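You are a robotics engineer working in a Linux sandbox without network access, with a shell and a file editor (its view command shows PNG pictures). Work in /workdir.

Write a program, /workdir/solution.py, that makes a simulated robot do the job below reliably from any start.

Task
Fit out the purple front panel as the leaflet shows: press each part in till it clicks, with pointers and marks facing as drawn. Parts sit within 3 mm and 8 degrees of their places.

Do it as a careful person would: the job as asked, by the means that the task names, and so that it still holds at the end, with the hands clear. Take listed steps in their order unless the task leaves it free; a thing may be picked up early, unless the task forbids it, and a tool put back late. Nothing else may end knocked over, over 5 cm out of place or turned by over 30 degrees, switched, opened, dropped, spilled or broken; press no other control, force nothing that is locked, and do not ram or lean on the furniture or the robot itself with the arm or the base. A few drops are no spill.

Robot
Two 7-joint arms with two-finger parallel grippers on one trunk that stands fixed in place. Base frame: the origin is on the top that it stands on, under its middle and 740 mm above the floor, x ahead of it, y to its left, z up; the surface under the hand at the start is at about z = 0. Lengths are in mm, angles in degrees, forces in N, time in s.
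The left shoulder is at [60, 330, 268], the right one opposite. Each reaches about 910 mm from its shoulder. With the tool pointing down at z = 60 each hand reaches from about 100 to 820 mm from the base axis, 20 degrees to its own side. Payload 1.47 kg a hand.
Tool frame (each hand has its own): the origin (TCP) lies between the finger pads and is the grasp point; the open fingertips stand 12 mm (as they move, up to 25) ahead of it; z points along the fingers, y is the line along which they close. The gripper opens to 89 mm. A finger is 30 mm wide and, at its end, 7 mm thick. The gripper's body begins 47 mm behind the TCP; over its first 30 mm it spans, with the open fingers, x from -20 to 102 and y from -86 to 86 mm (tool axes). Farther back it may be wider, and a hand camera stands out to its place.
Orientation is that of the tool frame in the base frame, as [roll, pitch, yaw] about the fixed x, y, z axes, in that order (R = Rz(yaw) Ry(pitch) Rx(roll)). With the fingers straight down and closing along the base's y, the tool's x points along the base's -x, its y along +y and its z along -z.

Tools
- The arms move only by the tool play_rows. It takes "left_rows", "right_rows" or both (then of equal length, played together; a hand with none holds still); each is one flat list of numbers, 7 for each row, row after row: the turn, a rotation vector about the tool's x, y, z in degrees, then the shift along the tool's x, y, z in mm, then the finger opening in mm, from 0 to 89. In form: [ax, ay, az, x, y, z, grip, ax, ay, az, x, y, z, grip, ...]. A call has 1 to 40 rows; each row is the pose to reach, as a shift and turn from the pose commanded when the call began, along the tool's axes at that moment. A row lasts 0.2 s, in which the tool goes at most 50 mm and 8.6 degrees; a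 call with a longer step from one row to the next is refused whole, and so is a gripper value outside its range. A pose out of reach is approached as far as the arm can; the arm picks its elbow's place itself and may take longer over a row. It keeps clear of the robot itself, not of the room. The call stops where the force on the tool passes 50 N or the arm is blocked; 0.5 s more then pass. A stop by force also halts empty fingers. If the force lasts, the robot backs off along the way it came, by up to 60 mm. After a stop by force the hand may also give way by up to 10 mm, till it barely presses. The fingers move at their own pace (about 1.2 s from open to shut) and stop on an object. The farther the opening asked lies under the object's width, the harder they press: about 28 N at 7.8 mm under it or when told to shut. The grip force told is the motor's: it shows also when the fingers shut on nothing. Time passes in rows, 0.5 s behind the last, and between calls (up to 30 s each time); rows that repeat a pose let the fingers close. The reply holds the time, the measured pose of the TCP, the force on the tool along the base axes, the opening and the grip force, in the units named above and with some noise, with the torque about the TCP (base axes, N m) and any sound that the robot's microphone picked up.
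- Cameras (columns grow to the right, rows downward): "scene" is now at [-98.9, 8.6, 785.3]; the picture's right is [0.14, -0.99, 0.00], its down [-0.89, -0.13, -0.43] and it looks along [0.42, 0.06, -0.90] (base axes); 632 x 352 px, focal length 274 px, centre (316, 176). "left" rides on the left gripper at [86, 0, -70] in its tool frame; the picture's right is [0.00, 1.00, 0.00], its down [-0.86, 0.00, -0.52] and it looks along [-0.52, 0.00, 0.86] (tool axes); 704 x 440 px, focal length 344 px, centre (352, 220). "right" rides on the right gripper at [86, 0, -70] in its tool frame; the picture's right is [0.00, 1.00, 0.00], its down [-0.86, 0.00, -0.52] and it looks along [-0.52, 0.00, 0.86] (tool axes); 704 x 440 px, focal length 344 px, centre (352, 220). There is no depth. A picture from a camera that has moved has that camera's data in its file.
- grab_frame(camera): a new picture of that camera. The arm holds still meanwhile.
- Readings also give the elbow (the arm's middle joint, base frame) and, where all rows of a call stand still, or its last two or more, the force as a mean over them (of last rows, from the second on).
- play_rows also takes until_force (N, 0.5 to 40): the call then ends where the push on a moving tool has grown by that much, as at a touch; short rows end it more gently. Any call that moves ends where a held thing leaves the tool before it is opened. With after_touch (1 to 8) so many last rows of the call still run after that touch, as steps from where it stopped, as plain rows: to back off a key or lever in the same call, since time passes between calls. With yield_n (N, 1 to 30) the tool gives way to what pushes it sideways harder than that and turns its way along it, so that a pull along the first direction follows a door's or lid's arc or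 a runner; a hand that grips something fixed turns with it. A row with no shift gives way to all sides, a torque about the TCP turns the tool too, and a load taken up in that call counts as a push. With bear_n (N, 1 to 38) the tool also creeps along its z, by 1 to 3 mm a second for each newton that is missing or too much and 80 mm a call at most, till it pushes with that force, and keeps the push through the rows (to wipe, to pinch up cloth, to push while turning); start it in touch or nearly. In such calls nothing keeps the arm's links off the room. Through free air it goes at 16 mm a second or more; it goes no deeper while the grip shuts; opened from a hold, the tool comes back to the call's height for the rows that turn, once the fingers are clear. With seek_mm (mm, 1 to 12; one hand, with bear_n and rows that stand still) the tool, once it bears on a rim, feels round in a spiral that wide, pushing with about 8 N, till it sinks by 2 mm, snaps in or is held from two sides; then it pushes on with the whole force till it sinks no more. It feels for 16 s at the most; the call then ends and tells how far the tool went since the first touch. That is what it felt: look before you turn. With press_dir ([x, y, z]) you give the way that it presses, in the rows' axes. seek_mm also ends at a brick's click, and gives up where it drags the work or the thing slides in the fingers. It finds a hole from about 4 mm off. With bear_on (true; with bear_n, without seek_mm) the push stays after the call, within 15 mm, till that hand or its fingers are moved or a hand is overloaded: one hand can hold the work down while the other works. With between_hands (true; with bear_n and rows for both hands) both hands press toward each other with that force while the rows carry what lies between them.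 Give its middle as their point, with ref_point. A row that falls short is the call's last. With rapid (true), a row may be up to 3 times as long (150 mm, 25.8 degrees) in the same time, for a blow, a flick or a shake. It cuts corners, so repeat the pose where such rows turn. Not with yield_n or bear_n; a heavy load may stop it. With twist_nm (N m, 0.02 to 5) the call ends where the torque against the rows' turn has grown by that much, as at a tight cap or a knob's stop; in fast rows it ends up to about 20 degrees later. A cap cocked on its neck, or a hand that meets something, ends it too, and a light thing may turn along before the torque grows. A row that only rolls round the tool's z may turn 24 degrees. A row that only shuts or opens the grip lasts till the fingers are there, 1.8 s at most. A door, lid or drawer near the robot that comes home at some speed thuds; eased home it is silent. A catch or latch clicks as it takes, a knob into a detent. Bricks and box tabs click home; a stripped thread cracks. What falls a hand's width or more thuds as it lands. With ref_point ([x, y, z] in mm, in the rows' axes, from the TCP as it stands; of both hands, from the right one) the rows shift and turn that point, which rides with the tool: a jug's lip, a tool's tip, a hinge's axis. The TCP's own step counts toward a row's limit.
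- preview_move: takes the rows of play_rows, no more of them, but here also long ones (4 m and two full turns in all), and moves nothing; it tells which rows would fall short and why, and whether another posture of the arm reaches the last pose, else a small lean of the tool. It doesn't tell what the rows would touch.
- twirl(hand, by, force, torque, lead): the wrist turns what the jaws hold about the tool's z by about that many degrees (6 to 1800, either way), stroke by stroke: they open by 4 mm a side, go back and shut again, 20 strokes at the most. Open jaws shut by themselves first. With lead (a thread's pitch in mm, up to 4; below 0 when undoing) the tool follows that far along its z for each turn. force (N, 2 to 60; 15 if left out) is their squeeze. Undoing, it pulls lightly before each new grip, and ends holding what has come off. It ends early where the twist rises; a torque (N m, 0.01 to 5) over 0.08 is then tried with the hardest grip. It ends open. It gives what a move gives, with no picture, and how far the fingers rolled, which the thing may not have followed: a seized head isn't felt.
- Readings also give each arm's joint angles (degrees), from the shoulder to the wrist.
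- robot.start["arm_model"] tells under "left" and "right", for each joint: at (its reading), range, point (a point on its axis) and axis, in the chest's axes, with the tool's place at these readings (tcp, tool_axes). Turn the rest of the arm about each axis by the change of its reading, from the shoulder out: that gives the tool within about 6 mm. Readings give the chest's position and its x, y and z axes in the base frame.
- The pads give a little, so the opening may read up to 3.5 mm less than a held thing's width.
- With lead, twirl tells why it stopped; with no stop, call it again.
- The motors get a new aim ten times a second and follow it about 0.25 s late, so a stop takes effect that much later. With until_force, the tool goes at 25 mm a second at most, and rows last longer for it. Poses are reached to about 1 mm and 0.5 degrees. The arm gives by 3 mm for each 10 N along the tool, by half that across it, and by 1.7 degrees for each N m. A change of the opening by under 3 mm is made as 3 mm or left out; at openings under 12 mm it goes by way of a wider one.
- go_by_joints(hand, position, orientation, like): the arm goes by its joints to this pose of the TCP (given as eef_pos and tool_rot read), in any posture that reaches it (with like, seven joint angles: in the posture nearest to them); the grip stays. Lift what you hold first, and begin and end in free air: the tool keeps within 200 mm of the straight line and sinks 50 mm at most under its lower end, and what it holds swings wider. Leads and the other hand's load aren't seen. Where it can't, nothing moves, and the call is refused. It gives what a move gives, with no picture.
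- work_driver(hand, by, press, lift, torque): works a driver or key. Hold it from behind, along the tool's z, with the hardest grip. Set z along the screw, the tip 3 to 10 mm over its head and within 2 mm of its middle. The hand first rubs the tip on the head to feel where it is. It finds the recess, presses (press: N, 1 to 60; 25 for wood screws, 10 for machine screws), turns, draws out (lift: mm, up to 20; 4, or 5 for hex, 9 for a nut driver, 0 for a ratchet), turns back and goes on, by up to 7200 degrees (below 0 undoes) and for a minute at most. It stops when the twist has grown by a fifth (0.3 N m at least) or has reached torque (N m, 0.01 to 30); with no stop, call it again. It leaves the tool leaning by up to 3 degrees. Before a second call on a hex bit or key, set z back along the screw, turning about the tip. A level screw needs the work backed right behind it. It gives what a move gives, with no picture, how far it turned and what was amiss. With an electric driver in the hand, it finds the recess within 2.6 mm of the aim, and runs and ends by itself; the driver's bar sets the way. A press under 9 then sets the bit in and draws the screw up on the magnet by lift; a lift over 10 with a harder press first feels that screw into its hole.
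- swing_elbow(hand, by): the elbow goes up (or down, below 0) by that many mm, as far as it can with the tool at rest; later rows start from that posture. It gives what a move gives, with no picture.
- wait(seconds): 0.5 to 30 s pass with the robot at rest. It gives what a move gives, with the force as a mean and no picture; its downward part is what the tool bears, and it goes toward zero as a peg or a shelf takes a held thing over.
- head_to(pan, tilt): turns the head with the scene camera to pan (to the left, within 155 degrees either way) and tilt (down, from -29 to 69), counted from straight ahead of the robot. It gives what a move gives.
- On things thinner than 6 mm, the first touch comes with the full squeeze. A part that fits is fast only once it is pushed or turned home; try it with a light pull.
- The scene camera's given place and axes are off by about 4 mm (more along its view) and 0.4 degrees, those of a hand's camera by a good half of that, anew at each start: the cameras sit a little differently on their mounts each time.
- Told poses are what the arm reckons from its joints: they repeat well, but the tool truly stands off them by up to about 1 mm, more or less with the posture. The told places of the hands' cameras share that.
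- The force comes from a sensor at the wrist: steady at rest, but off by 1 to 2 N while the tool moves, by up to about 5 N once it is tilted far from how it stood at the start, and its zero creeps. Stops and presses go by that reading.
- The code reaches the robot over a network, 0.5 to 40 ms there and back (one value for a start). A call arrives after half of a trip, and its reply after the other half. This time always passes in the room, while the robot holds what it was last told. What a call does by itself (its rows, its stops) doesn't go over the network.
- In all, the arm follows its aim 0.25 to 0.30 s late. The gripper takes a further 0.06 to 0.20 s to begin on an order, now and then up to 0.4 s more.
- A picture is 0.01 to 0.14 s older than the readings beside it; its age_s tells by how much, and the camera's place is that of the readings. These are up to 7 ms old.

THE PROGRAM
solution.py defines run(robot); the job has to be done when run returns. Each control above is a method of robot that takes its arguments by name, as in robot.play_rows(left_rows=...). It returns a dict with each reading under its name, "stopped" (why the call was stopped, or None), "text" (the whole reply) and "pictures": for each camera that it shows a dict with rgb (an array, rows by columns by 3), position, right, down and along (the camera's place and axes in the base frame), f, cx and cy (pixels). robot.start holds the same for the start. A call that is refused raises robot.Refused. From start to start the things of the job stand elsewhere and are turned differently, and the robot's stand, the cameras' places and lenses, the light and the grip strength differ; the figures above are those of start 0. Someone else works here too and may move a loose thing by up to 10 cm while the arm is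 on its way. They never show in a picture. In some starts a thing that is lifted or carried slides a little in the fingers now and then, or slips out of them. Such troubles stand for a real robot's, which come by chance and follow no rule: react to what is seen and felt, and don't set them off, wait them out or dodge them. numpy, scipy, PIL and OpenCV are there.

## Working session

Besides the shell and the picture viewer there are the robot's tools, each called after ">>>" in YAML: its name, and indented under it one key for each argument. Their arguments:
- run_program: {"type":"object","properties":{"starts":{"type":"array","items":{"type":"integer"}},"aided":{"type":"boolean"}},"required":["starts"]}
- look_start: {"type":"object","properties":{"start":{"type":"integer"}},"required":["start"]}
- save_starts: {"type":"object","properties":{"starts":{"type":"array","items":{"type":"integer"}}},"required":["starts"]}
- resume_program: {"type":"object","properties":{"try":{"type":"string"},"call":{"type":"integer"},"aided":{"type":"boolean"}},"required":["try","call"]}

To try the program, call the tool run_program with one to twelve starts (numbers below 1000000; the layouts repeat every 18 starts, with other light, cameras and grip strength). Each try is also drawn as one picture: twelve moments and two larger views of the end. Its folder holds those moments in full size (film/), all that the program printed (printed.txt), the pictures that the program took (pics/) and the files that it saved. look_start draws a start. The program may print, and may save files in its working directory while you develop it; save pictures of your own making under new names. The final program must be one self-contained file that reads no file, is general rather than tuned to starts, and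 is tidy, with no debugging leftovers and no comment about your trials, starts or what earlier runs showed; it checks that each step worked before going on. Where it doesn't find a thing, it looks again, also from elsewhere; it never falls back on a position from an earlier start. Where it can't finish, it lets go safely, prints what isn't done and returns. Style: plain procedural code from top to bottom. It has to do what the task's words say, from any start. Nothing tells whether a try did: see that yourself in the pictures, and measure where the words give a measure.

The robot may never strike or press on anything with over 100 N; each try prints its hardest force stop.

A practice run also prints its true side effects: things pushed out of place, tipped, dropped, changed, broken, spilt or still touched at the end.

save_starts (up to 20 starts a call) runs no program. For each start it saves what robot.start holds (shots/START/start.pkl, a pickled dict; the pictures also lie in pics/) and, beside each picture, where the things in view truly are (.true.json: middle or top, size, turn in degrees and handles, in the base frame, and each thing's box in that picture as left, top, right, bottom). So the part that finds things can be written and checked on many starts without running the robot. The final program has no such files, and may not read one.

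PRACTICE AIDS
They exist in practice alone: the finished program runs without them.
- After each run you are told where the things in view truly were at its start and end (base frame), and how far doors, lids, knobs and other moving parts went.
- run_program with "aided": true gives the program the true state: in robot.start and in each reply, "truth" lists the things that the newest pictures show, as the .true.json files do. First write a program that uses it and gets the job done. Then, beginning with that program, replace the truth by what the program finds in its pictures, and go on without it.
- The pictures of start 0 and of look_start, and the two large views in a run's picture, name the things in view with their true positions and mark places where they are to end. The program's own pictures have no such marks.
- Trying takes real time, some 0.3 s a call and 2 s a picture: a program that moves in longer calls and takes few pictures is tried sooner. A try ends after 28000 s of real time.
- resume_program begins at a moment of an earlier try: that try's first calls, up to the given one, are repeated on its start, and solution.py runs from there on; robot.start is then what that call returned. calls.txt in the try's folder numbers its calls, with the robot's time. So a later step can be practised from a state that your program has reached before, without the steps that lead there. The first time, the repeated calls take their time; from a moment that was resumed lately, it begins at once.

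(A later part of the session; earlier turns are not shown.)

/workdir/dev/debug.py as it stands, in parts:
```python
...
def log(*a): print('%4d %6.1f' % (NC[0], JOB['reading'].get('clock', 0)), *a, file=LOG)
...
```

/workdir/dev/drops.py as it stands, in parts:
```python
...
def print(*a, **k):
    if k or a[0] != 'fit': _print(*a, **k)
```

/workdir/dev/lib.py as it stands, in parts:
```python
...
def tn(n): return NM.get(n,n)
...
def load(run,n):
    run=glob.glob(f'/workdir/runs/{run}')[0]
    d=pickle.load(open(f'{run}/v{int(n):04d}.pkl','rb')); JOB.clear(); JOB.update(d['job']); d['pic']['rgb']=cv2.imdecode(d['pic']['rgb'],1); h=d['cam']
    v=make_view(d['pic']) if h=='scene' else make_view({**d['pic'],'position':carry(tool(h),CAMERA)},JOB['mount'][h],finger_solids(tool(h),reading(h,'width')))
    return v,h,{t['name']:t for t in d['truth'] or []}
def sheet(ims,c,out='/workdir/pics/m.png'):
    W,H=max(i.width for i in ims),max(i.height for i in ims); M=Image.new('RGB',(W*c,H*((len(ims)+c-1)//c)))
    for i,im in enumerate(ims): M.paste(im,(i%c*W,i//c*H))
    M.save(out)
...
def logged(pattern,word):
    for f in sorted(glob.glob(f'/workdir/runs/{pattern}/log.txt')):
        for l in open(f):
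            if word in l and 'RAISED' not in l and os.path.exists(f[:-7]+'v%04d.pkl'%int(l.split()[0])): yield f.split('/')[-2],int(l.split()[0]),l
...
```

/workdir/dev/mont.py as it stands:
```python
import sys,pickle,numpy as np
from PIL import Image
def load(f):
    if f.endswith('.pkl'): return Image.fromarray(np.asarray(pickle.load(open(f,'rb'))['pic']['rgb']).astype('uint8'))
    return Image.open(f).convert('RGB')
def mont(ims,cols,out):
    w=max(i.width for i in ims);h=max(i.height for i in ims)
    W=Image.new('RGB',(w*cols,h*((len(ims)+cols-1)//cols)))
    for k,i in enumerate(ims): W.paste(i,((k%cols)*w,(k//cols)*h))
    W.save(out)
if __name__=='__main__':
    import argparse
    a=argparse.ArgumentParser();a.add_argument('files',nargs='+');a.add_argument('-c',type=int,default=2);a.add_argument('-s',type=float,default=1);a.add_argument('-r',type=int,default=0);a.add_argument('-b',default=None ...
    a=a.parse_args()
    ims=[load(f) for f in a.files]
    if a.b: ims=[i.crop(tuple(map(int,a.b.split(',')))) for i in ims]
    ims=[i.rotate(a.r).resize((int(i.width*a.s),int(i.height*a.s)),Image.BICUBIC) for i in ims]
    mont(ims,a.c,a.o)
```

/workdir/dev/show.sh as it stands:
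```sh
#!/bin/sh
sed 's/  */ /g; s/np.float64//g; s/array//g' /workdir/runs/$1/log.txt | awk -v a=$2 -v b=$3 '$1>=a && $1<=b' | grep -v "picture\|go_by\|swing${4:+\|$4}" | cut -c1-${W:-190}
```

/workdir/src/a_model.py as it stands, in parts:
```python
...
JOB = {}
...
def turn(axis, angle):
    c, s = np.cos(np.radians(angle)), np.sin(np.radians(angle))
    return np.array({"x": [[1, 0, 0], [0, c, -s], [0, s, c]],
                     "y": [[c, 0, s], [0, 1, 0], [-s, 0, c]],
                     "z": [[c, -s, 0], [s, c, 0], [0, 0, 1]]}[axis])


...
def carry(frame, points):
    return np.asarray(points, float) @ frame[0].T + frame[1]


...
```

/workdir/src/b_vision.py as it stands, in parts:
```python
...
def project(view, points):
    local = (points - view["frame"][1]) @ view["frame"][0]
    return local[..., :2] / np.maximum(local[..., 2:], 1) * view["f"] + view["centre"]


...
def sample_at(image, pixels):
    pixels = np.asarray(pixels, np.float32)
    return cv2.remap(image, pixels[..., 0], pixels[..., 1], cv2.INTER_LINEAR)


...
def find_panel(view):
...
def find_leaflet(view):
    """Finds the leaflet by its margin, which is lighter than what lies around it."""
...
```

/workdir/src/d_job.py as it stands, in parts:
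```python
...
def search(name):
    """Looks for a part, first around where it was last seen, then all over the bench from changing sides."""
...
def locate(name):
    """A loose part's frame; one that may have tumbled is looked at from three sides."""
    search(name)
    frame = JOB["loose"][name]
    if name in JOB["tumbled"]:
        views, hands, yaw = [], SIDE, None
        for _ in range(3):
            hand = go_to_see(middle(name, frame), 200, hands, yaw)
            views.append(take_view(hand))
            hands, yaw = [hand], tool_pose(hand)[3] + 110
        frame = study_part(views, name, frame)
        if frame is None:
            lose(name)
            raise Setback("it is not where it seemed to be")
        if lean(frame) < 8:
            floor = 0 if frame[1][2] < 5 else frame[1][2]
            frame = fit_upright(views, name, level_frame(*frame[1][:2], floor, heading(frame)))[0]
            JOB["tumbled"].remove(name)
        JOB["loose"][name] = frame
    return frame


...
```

>>> run_program:
  starts: [19,20,21,22]
  aided: true

```text
start 19: the program ran to its end; ended at 1176 s after 931 calls; force stops 0; side effects: none; picture: runs/018_start19/film.png
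truly, at the start (base frame, mm): black cable socket middle [495.0, 24.0, 16.0], turned -162.0 degrees; black dust cap middle [503.0, 267.0, 10.0], turned 29.0 degrees; red cable socket middle [444.0, -196.0, 16.0], turned 27.0 degrees; red dust cap middle [284.0, -178.0, 10.0], turned -142.0 degrees; green pilot lamp middle [124.0, -165.0, 14.0], turned 24.0 degrees; yellow pilot lamp middle [240.0, -301.0, 14.0], turned -98.0 degrees; large knob middle [448.0, 373.0, 9.0], turned 53.0 degrees; small knob middle [177.0, -67.0, 9.0], turned -176.0 degrees; rocker switch middle [285.0, -355.0, 15.0], turned 34.0 degrees; amp meter middle [255.0, 287.0, 12.0], turned 157.0 degrees; vent grille middle [415.0, 170.0, 8.0], turned -155.0 degrees; front panel middle [345.0, 5.0, 30.0], turned -90.0 degrees; leaflet middle [629.0, 5.0, 133.0], turned -90.0 degrees
truly, at the end (base frame, mm): black cable socket middle [266.0, 45.0, 36.0], turned -124.0 degrees; black dust cap middle [266.0, 45.0, 53.0], turned -9.0 degrees; red cable socket middle [266.0, -35.0, 36.0], turned 53.0 degrees; red dust cap middle [266.0, -35.0, 53.0], turned -134.0 degrees; green pilot lamp middle [435.0, -3.0, 38.0], turned 121.0 degrees; yellow pilot lamp middle [435.0, -48.0, 38.0], turned -28.0 degrees; large knob middle [381.0, 52.0, 50.0], turned -91.0 degrees; small knob middle [381.0, -1.0, 50.0], turned -90.0 degrees; rocker switch middle [381.0, -48.0, 37.0], turned -90.0 degrees; amp meter middle [433.0, 50.0, 36.0], turned -90.0 degrees; vent grille middle [320.0, 5.0, 39.0], turned 90.0 degrees
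All parts have clicked into their places.

start 20: the program ran to its end; ended at 1344 s after 1026 calls; force stops 0; side effects: panel knob large on the floor; picture: runs/018_start20/film.png
truly, at the start (base frame, mm): black cable socket middle [257.0, 246.0, 16.0], turned 123.0 degrees; black dust cap middle [392.0, 37.0, 10.0], turned 22.0 degrees; red cable socket middle [202.0, -333.0, 16.0], turned -78.0 degrees; red dust cap middle [258.0, -294.0, 10.0], turned -95.0 degrees; green pilot lamp middle [357.0, -296.0, 14.0], turned 61.0 degrees; yellow pilot lamp middle [388.0, -218.0, 14.0], turned -68.0 degrees; large knob middle [94.0, 40.0, 9.0], turned 108.0 degrees; small knob middle [305.0, -337.0, 9.0], turned -98.0 degrees; rocker switch middle [163.0, -242.0, 15.0], turned -66.0 degrees; amp meter middle [280.0, 85.0, 12.0], turned 88.0 degrees; vent grille middle [147.0, 173.0, 8.0], turned 26.0 degrees; leaflet middle [529.0, -95.0, 133.0], turned -90.0 degrees; front panel middle [245.0, -95.0, 30.0], turned -90.0 degrees
truly, at the end (base frame, mm): black cable socket middle [166.0, -55.0, 36.0], turned 78.0 degrees; black dust cap middle [166.0, -55.0, 53.0], turned 61.0 degrees; red cable socket middle [166.0, -135.0, 36.0], turned 34.0 degrees; red dust cap middle [166.0, -135.0, 53.0], turned -59.0 degrees; green pilot lamp middle [335.0, -103.0, 38.0], turned 112.0 degrees; yellow pilot lamp middle [335.0, -148.0, 38.0], turned 21.0 degrees; small knob middle [281.0, -101.0, 50.0], turned -91.0 degrees; rocker switch middle [281.0, -148.0, 37.0], turned -90.0 degrees; amp meter middle [333.0, -50.0, 36.0], turned -90.0 degrees; vent grille middle [220.0, -95.0, 39.0], turned 90.0 degrees; finned heatsink middle [215.0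, 725.0, 33.0], turned -90.0 degrees
Not fitted: large knob

start 21: the program ran to its end; ended at 1769 s after 1414 calls; force stops 0; side effects: none; picture: runs/018_start21/film.png
truly, at the start (base frame, mm): black cable socket middle [264.0, 172.0, 16.0], turned 175.0 degrees; black dust cap middle [421.0, 181.0, 10.0], turned 129.0 degrees; red cable socket middle [412.0, -254.0, 16.0], turned -109.0 degrees; red dust cap middle [311.0, -302.0, 10.0], turned 105.0 degrees; green pilot lamp middle [167.0, 5.0, 14.0], turned -150.0 degrees; yellow pilot lamp middle [316.0, -397.0, 14.0], turned 138.0 degrees; large knob middle [108.0, -91.0, 9.0], turned 180.0 degrees; small knob middle [174.0, -286.0, 9.0], turned 47.0 degrees; rocker switch middle [516.0, -281.0, 15.0], turned 155.0 degrees; amp meter middle [271.0, 55.0, 12.0], turned -144.0 degrees; vent grille middle [323.0, 190.0, 8.0], turned 91.0 degrees; leaflet middle [613.0, -23.0, 133.0], turned -86.0 degrees; front panel middle [345.0, -95.0, 30.0], turned -90.0 degrees; thermal switch middle [330.0, 450.0, 10.0], turned -90.0 degrees
truly, at the end (base frame, mm): black cable socket middle [266.0, -54.0, 36.0], turned 57.0 degrees; black dust cap middle [266.0, -54.0, 53.0], turned 158.0 degrees; red cable socket middle [266.0, -134.0, 36.0], turned 71.0 degrees; red dust cap middle [266.0, -134.0, 53.0], turned 103.0 degrees; green pilot lamp middle [435.0, -102.0, 38.0], turned 49.0 degrees; yellow pilot lamp middle [435.0, -147.0, 38.0], turned 148.0 degrees; large knob middle [381.0, -47.0, 50.0], turned -90.0 degrees; small knob middle [381.0, -100.0, 50.0], turned -89.0 degrees; rocker switch middle [381.0, -147.0, 37.0], turned -90.0 degrees; amp meter middle [433.0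, -49.0, 36.0], turned -90.0 degrees; vent grille middle [320.0, -94.0, 39.0], turned 90.0 degrees
solution.py:621: RuntimeWarning: invalid value encountered in scalar divide
  share = sum((like[cut] * layer).sum() for layer, like in layers) / max((seen[cut] * area).sum(), .8 * area.sum())
All parts have clicked into their places.

start 22: the program ran to its end; ended at 1175 s after 958 calls; force stops 0; side effects: none; picture: runs/018_start22/film.png
truly, at the start (base frame, mm): black cable socket middle [382.0, 299.0, 16.0], turned 106.0 degrees; red cable socket middle [423.0, -150.0, 16.0], turned 17.0 degrees; red dust cap middle [197.0, -77.0, 10.0], turned -172.0 degrees; green pilot lamp middle [181.0, 144.0, 14.0], turned 5.0 degrees; yellow pilot lamp middle [491.0, 78.0, 14.0], turned 157.0 degrees; large knob middle [288.0, -107.0, 9.0], turned 64.0 degrees; small knob middle [420.0, -70.0, 9.0], turned -109.0 degrees; rocker switch middle [269.0, -33.0, 15.0], turned -26.0 degrees; amp meter middle [460.0, 254.0, 12.0], turned 108.0 degrees; vent grille middle [290.0, 323.0, 8.0], turned 98.0 degrees; front panel middle [345.0, 105.0, 30.0], turned -90.0 degrees; leaflet middle [627.0, 142.0, 133.0], turned -89.0 degrees
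truly, at the end (base frame, mm): black cable socket middle [265.0, 145.0, 36.0], turned -54.0 degrees; black dust cap middle [265.0, 145.0, 53.0], turned 179.0 degrees; red cable socket middle [265.0, 65.0, 36.0], turned 41.0 degrees; red dust cap middle [265.0, 65.0, 53.0], turned 173.0 degrees; green pilot lamp middle [434.0, 97.0, 38.0], turned 159.0 degrees; yellow pilot lamp middle [434.0, 52.0, 38.0], turned 179.0 degrees; large knob middle [380.0, 152.0, 50.0], turned -90.0 degrees; small knob middle [380.0, 99.0, 50.0], turned -89.0 degrees; rocker switch middle [380.0, 52.0, 37.0], turned -90.0 degrees; amp meter middle [432.0, 150.0, 36.0], turned -90.0 degrees; vent grille middle [319.0, 105.0, 39.0], turned 90.0 degrees
solution.py:621: RuntimeWarning: invalid value encountered in scalar divide
  share = sum((like[cut] * layer).sum() for layer, like in layers) / max((seen[cut] * area).sum(), .8 * area.sum())
All parts have clicked into their places.
```

```bash
cd /workdir; cat > dev/summ.py <<'E'
import sys,glob,re
SH={'it needs another':'re','it slipped':'SLIP','no hand has':'NOHAND','it is not where it was':'moved','it is not where it seemed':'SEEMED','the fingers did not':'NOCLOSE','the fingers met':'MET','it faces':'FACES','it has not clicked':'NOCLICK','it does not go':'NOGO','something is in':'INWAY','DROPway':'Dw','DROPseat':'Ds'}
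for run in sorted(sum((glob.glob('/workdir/runs/'+a) for a in sys.argv[1:]),[])):
    out=[];cur=''
    for l in open(run+'/log.txt'):
        l=re.sub(r'\s+',' ',l)
        if 'seek_mm' in l: cur+='S'
        if ' snap' in l:
            f=re.search(r'F \[([^\]]*)\] w ([\d.]+)',l); cur+='%s%.0f'%('t' if float(f[2])<3 else 'g',float(f[1].split()[2]))
        for w in ('pop','thud','crack'):
            if ' '+w in l: cur+='!'+w
        if 'PREVIEW' in l: cur+='p'
        if 'drag_free' in l: cur+='DRAG,'
        if 'study_part' in l: cur+=l.split()[-1]+','
        if 'RAISED' in l and ' fit ' in l:
            m=re.search(r"\(.(.*)",l)[1]; k=next((v for a,v in SH.items() if m.startswith(a)),m[:60]); cur+=k+('@'+l.split()[0] if k not in('re',) else '')+','
        if 'DONE' in l: out.append(''.join(w[0] for w in l.split('fit ')[1].split()[:2]).upper()+':'+cur); cur=''
        if 'calibrate' in l and cur: out.append('cal:'+cur); cur=''
    print(run.split('/')[-1],' '.join(out),cur)
E
python3 dev/summ.py '018*'; cat > dev/t29.py <<'E'
from lib import *
import re
n=0
for run,c,l in logged(sys.argv[1],'study_part'):
    name=' '.join(l.split()[3:5]); d=pickle.load(open(f'/workdir/runs/{run}/v{c:04d}.pkl','rb')); T={t['name']:t for t in d['truth']}; t=T.get(tn(name)); n+=1
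    if t is None or 'None' in l or abs(t.get('tilt',0)-float(l.split()[-1][1:]))>7: print(run,re.sub(r'\s+',' ',l),t and (t['centre'],t['tilt']))
print(n)
E
cd dev; python3 t29.py '018*'
```

```text
018_start19 RS:Dw@54,l1,g12 BS:Ds@105,l44,re,l1,g12 VG:Dw@185,l2,t21 RS:Dw@247,l169,re,l84,re,l0,t17 AM:Ds@360,l16,re,l1,t18 YL:ppthe left arm did not get there (out of reach)') @446,g15 GL:re,Dw@513,l94,re,l96,re,l0,g17 SK:Dw@619,l0,g15 LK:Dw@673,l179,re,l89,re,pppppl0,g16 RC:Ds@792,l1,t11 BC:Ds@834,l90,re,l91,re,l2,g7 
018_start20 RS:re,Dw@70,l0,g15 BS:Ds@132,l6,t13 VG:Ds@178,l9,re,l0,moved@234,l4,t21 RS:re,Dw@313,l1,St19 AM:Dw@376,l180,re,l81,re,l1,ppSt20 YL:Dw@504,l97,re,l1,g15 GL:Dw@582,l97,re,l0,g14 SK:Dw@664,l180,re,l87,re,l0,g15 RC:Dw@775,!thudit is nowhere to be seen') @872,Ds@886,l4,t11 BC:Dw@925,l90,re,l88,re,l0,g12 
018_start21 RS:Dw@56,l179,re,l71,re,SLIP@111,l71,re,l1,g11 BS:Ds@194,l34,re,l1,g12 VG:Dw@275,None,SEEMED@295,l19,re,l3,t18 RS:Ds@384,l14,re,SLIP@415,l168,re,l83,re,l1,St15 AM:Dw@537,l179,re,l81,re,l1,t21 YL:Ds@652,l64,re,l1,g12 GL:Dw@730,l96,re,l1,g16 SK:re,SLIP@812,l89,re,l0,Dw@874,l178,re,l175,moved@927,l89,re,l1,g14 LK:SLIP@1017,l0,g17 RC:l3,Ds@1086,l1,moved@1105,l3,NOCLICK@1188,l88,re,l1,g11 BC:l88,re,l1,Dw@1313,l91,re,l92,re,l0,g14 
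018_start22 RS:Ds@56,l48,re,l0,g12 BS:Dw@153,l71,re,l0,g17 VG:!thudSLIP@233,l6,t22 RS:Dw@296,l82,re,l83,re,l1,t16 AM:Ds@409,l31,re,l1,St22 YL:Dw@494,l1,ppSg1 GL:Dw@549,l96,re,l98,re,l1,g14 SK:Dw@658,l0,g16 LK:Dw@708,l89,re,l0,g15 RC:Ds@792,l12,re,l1,g13 BC:re,Dw@889,l88,re,l0,g9 
018_start19  527 693.2 study_part green lamp [ 421.3 -134.4 10.7] h-102.7 l94  ([426.0, -122.0, 10.0], 86)
018_start20  193 264.3 study_part vent grille [221.4 -94.6 31.8] h0.1 l9  ([220.0, -95.0, 40.0], 0)
018_start20  903 1185.2 study_part red cap [ 164.8 -133.2 46.7] h0.3 l4  ([165.0, -134.0, 57.0], 19)
018_start21  295 380.3 study_part vent grille None  ([328.0, 21.0, 30.0], 26)
018_start21  888 1129.6 study_part small knob [421.5 181.4 19. ] h0.0 l178  ([351.0, 38.0, 10.0], 90)
018_start21  921 1178.3 study_part small knob [307.1 125.6 18.1] h3.6 l175  ([351.0, 38.0, 10.0], 90)
018_start21 1101 1403.5 study_part red cap [ 267.5 -137.5 38.4] h0.5 l1  ([267.0, -134.0, 60.0], 70)
018_start21 1125 1428.1 study_part red cap [ 267.5 -137.4 39.6] h-0.7 l3  ([267.0, -134.0, 60.0], 70)
018_start22  591 759.2 study_part green lamp [302. 270.7 12.6] h-91.3 l98  ([305.0, 284.0, 10.0], 90)
018_start22  805 996.0 study_part red cap [265.9 66.4 46.5] h-0.0 l12  ([268.0, 66.0, 57.0], 20)
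98
```

```bash
cd /workdir && W=260 dev/show.sh 018_start19 428 450 "find_p\|track"; W=260 dev/show.sh 018_start19 728 748 "find_p\|track"; W=150 dev/show.sh 018_start20 225 250 ; W=150 dev/show.sh 018_start21 276 312 "travel"
```

```text
 428 568.4 play_ l 1 [433.7 49.8 72.3 -90.1 -0.4] F [-2. 1.5 17.4] w 0.0 
 429 569.1 play_ l 1 [433.5 50.2 71.6 -90.1 -0.3] F [ 0.3 0.1 18.1] w 0.0 snap 
 430 570.0 play_ l 1 [433.5 51.5 71.8 -90.1 -0.2] F [ 0.5 -0.4 0.5] w 0.0 
 430 570.0 push
 431 571.0 fit amp meter DONE real 726
 431 571.0 plan_grips yellow lamp 183 [[(19.69127752633587), 'left', ([ 240. , -301.4, 41. , 180. , 0. ]), 19.4, 35.4, True, (-0.00012214004804103273)]]
 432 571.0 PREVIEW 5 left hand would fall short: row 4, 5 (row 4: the arm would meet the other arm; short by 21.0 mm and 4.0 degrees; another posture of the arm reaches the last pose)
 432 571.0 travel RAISED OutOfReach('the left arm cannot get there')
 433 571.0 PREVIEW 4 left hand would fall short: row 3, 4 (row 3: the arm would meet the other arm; short by 10.0 mm and 1.0 degrees; another posture of the arm reaches the last pose)
 433 571.0 travel RAISED OutOfReach('the left arm cannot get there')
 436 577.0 travel left [ 240.4 -302.1 138.9 -224.9 -0.2] q [ 60. 45. 23. 70. -17. 69. 38.]
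 441 581.3 play_ l 9 {'until_force': 4} [ 241.8 -300.7 41.6 -224.9 0.2] F [0.8 0. 0.1] w 34.7 
 444 583.5 pick_up yellow lamp True [ 240.1 -301.2 -0. ] h-1.0 l0 in hand [ 0.7 0.2 40.7] w 18.7 28.2
 446 585.0 travel RAISED Setback('the left arm did not get there (out of reach)')
 446 585.0 fit RAISED Setback('the left arm did not get there (out of reach)')
 449 592.0 travel left [ 264.7 185.7 112.9 -140.1 0.1] q [-128. 38. 161. 168. -16. 48. 87.]
 729 939.7 travel left [ 412.6 -209.1 97.2 -199.7 68.1] q [ 64. 57. 19. 95. 64. -67. -36.]
 732 944.3 play_ l 18 {'until_force': 3} [ 411.6 -210.4 30. -200.1 67.8] F [ 1. -0.3 0.8] w 30.4 TOUCH 
 734 946.5 put_aside
 735 946.5 PREVIEW 4 left hand would fall short: row 4 (row 4: the arm is stretched; short by 17.0 mm and 24.0 degrees; another posture of the arm reaches the last pose)
 735 946.5 travel RAISED OutOfReach('the left arm cannot get there')
 736 946.5 PREVIEW 4 left hand would fall short: row 3, 4 (row 3: the arm is stretched; short by 2.0 mm and 3.0 degrees; another posture of the arm reaches the last pose)
 736 946.5 travel RAISED OutOfReach('the left arm cannot get there')
 737 946.5 PREVIEW 4 left hand would fall short: row 3, 4 (row 3: the arm is stretched; short by 2.0 mm and 3.0 degrees; another posture of the arm reaches the last pose)
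 737 946.5 travel RAISED OutOfReach('the left arm cannot get there')
 738 946.5 PREVIEW 3 left hand would fall short: row 3 (row 3: the arm would meet the other arm; short by 19.0 mm and 14.0 degrees; another posture of the arm reaches the last pose)
 738 946.5 travel RAISED OutOfReach('the left arm cannot get there')
 739 946.5 PREVIEW 4 left hand would fall short: row 3, 4 (row 3: the arm is stretched; short by 9.0 mm and 10.0 degrees; another posture of the arm reaches the last pose)
 739 946.5 travel RAISED OutOfReach('the left arm cannot get there')
 743 954.0 travel left [ 424.9 -201.7 134.5 -269.9 -0.3] q [ 62. 40. -9. 76. 6. 64. -37.]
 746 957.5 travel left [ 411.2 -219. 133.9 -164.7 -0.2] q [ 73. 44. -24. 73. 18. 67. 63.]
 226 326.7 travel right [ 131.9 -700.9 320.7 0.2 0.2] q [-58. -21. -18. 121. -6. 79. 107.]
 231 334.1 travel left [ 285.3 245.5 129.1 -259.6 0.1] q [ 4. -43. 19. 168. 16. 54. -72.]
 232 334.1 find_parts vent grille [285.1 245.6 -0. ] h10.7 l0 q0.83;
 232 334.1 track_part vent grille [285.1 245.6 0.1] h10.7 l0
 234 335.6 find_parts vent grille [290.6 283.9 -0. ] h12.1 l0 q0.87;
 234 335.6 track_part vent grille None
 234 335.6 pick_up RAISED Setback('it is not where it was')
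 234 335.6 fit RAISED Setback('it is not where it was')
 237 338.9 travel left [282.4 252.8 238.1 75.1 -0.3] q [ 9. -51. 8. 155. 6. 76. -92.]
 238 338.9 find_parts vent grille [297.4 327.4 16.8] h12.6 l179 q0.93;
 240 340.8 travel left [303.4 339.2 125.4 60.1 0. ] q [ 4. -40. -7. 169. -5. 51. -118.]
 243 344.3 travel left [ 284. 331.3 125.9 -194.7 -0.2] q [-16. -48. 18. 171. 16. 56. -28.]
 247 349.2 travel left [297.3 313.5 125.2 -90.3 0.2] q [ -2. -42. 6. 170. 5. 52. 90.]
 248 349.2 study_part vent grille [297.2 325.2 -0.1] h12.3 l4
 248 349.2 plan_grips vent grille 29 [[(7.442119529296565), 'left', ([296.6, 325.1, 29.1, 102.3, 0. ]), 38, 54, True, (0.025317440964393964)]]
 248 349.2 plan_grips vent grille 89 [[(7.442119529296565), 'left', ([296.6, 325.1, 29.1, 102.3, 0. ]), 38, 54, True, (0.025317440964393964)]]
 279 357.0 find_parts green lamp [167.2 7. 0. ] h0.4 l0 q0.87; amp meter [271.6 56.1 -0. ] h-54.2 l0 q0.86; black cap [423. 180.5 0. ] h0.4 l0 q0.98;
 282 360.4 find_parts large knob [106.9 -88.7 0. ] h-90.8 l0 q0.86; amp meter [271.6 56.1 0. ] h-54.1 l0 q0.81; green lamp [167.5 7.2 -0. ] h0.1 l0 q0
 285 366.7 find_parts vent grille [325.9 19.5 0. ] h151.1 l0 q0.59; green lamp [166.3 6.8 -0. ] h-0.2 l0 q0.85; large knob [106.2 -88.7 -0. ] h-93.4 l
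 295 380.3 study_part vent grille None
 295 380.3 fit RAISED Setback('it is not where it seemed to be')
 298 383.3 find_parts amp meter [272. 55.3 0. ] h-54.3 l0 q0.85; vent grille [342.7 24.6 15.3] h155.8 l167 q0.43; rocker switch [ 516.3 -284.7 -0. ] h
 307 393.9 study_part vent grille [328.2 18.8 16.4] h153.4 l19
 307 393.9 plan_grips vent grille 11 [[(78.07474386040208), 'left', ([331.7, 29.6, 43. , 243.4, -27. ]), 38, 49, False, (-10.503977115318488)]]
 307 393.9 plan_grips vent grille 47 [[(73.75143456259157), 'left', ([332.1, 30.5, 44.9, 243.4, 0. ]), 38, 49, False, (16.496022884681512)]]
 311 398.1 find_parts vent grille [322.3 12.1 16.3] h149.7 l166 q0.56; amp meter [270.7 55.7 0. ] h-54.0 l0 q0.69; green lamp [166.2 6.7 -0. ] h0.7 l0
 311 398.1 track_part vent grille [328.1 18.9 16.3] h154.0 l19
```

```bash
cd /workdir/dev && cat > t30.py <<'E'
from lib import *
ims=[]
for run in sorted(glob.glob('/workdir/runs/01[246]*'),key=lambda r:int(r.split('start')[1])):
    run=run.split('/')[-1]; c=min(int(f[-8:-4]) for f in glob.glob(f'/workdir/runs/{run}/v*.pkl'))
    v,h,T=load(run,c); find_panel(v); find_leaflet(v)
    Y,Z=np.meshgrid(np.linspace(210,-210,210),np.linspace(282,0,141))
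    P=carry(JOB['leaflet'],np.dstack([0*Y,Y,Z])@turn('y',20).T)
    ims.append(Image.fromarray(sample_at(v['rgb'],project(v,P)).clip(0,255).astype('uint8')))
sheet(ims,6)
E
python3 t30.py
```

```text
(no output)
```

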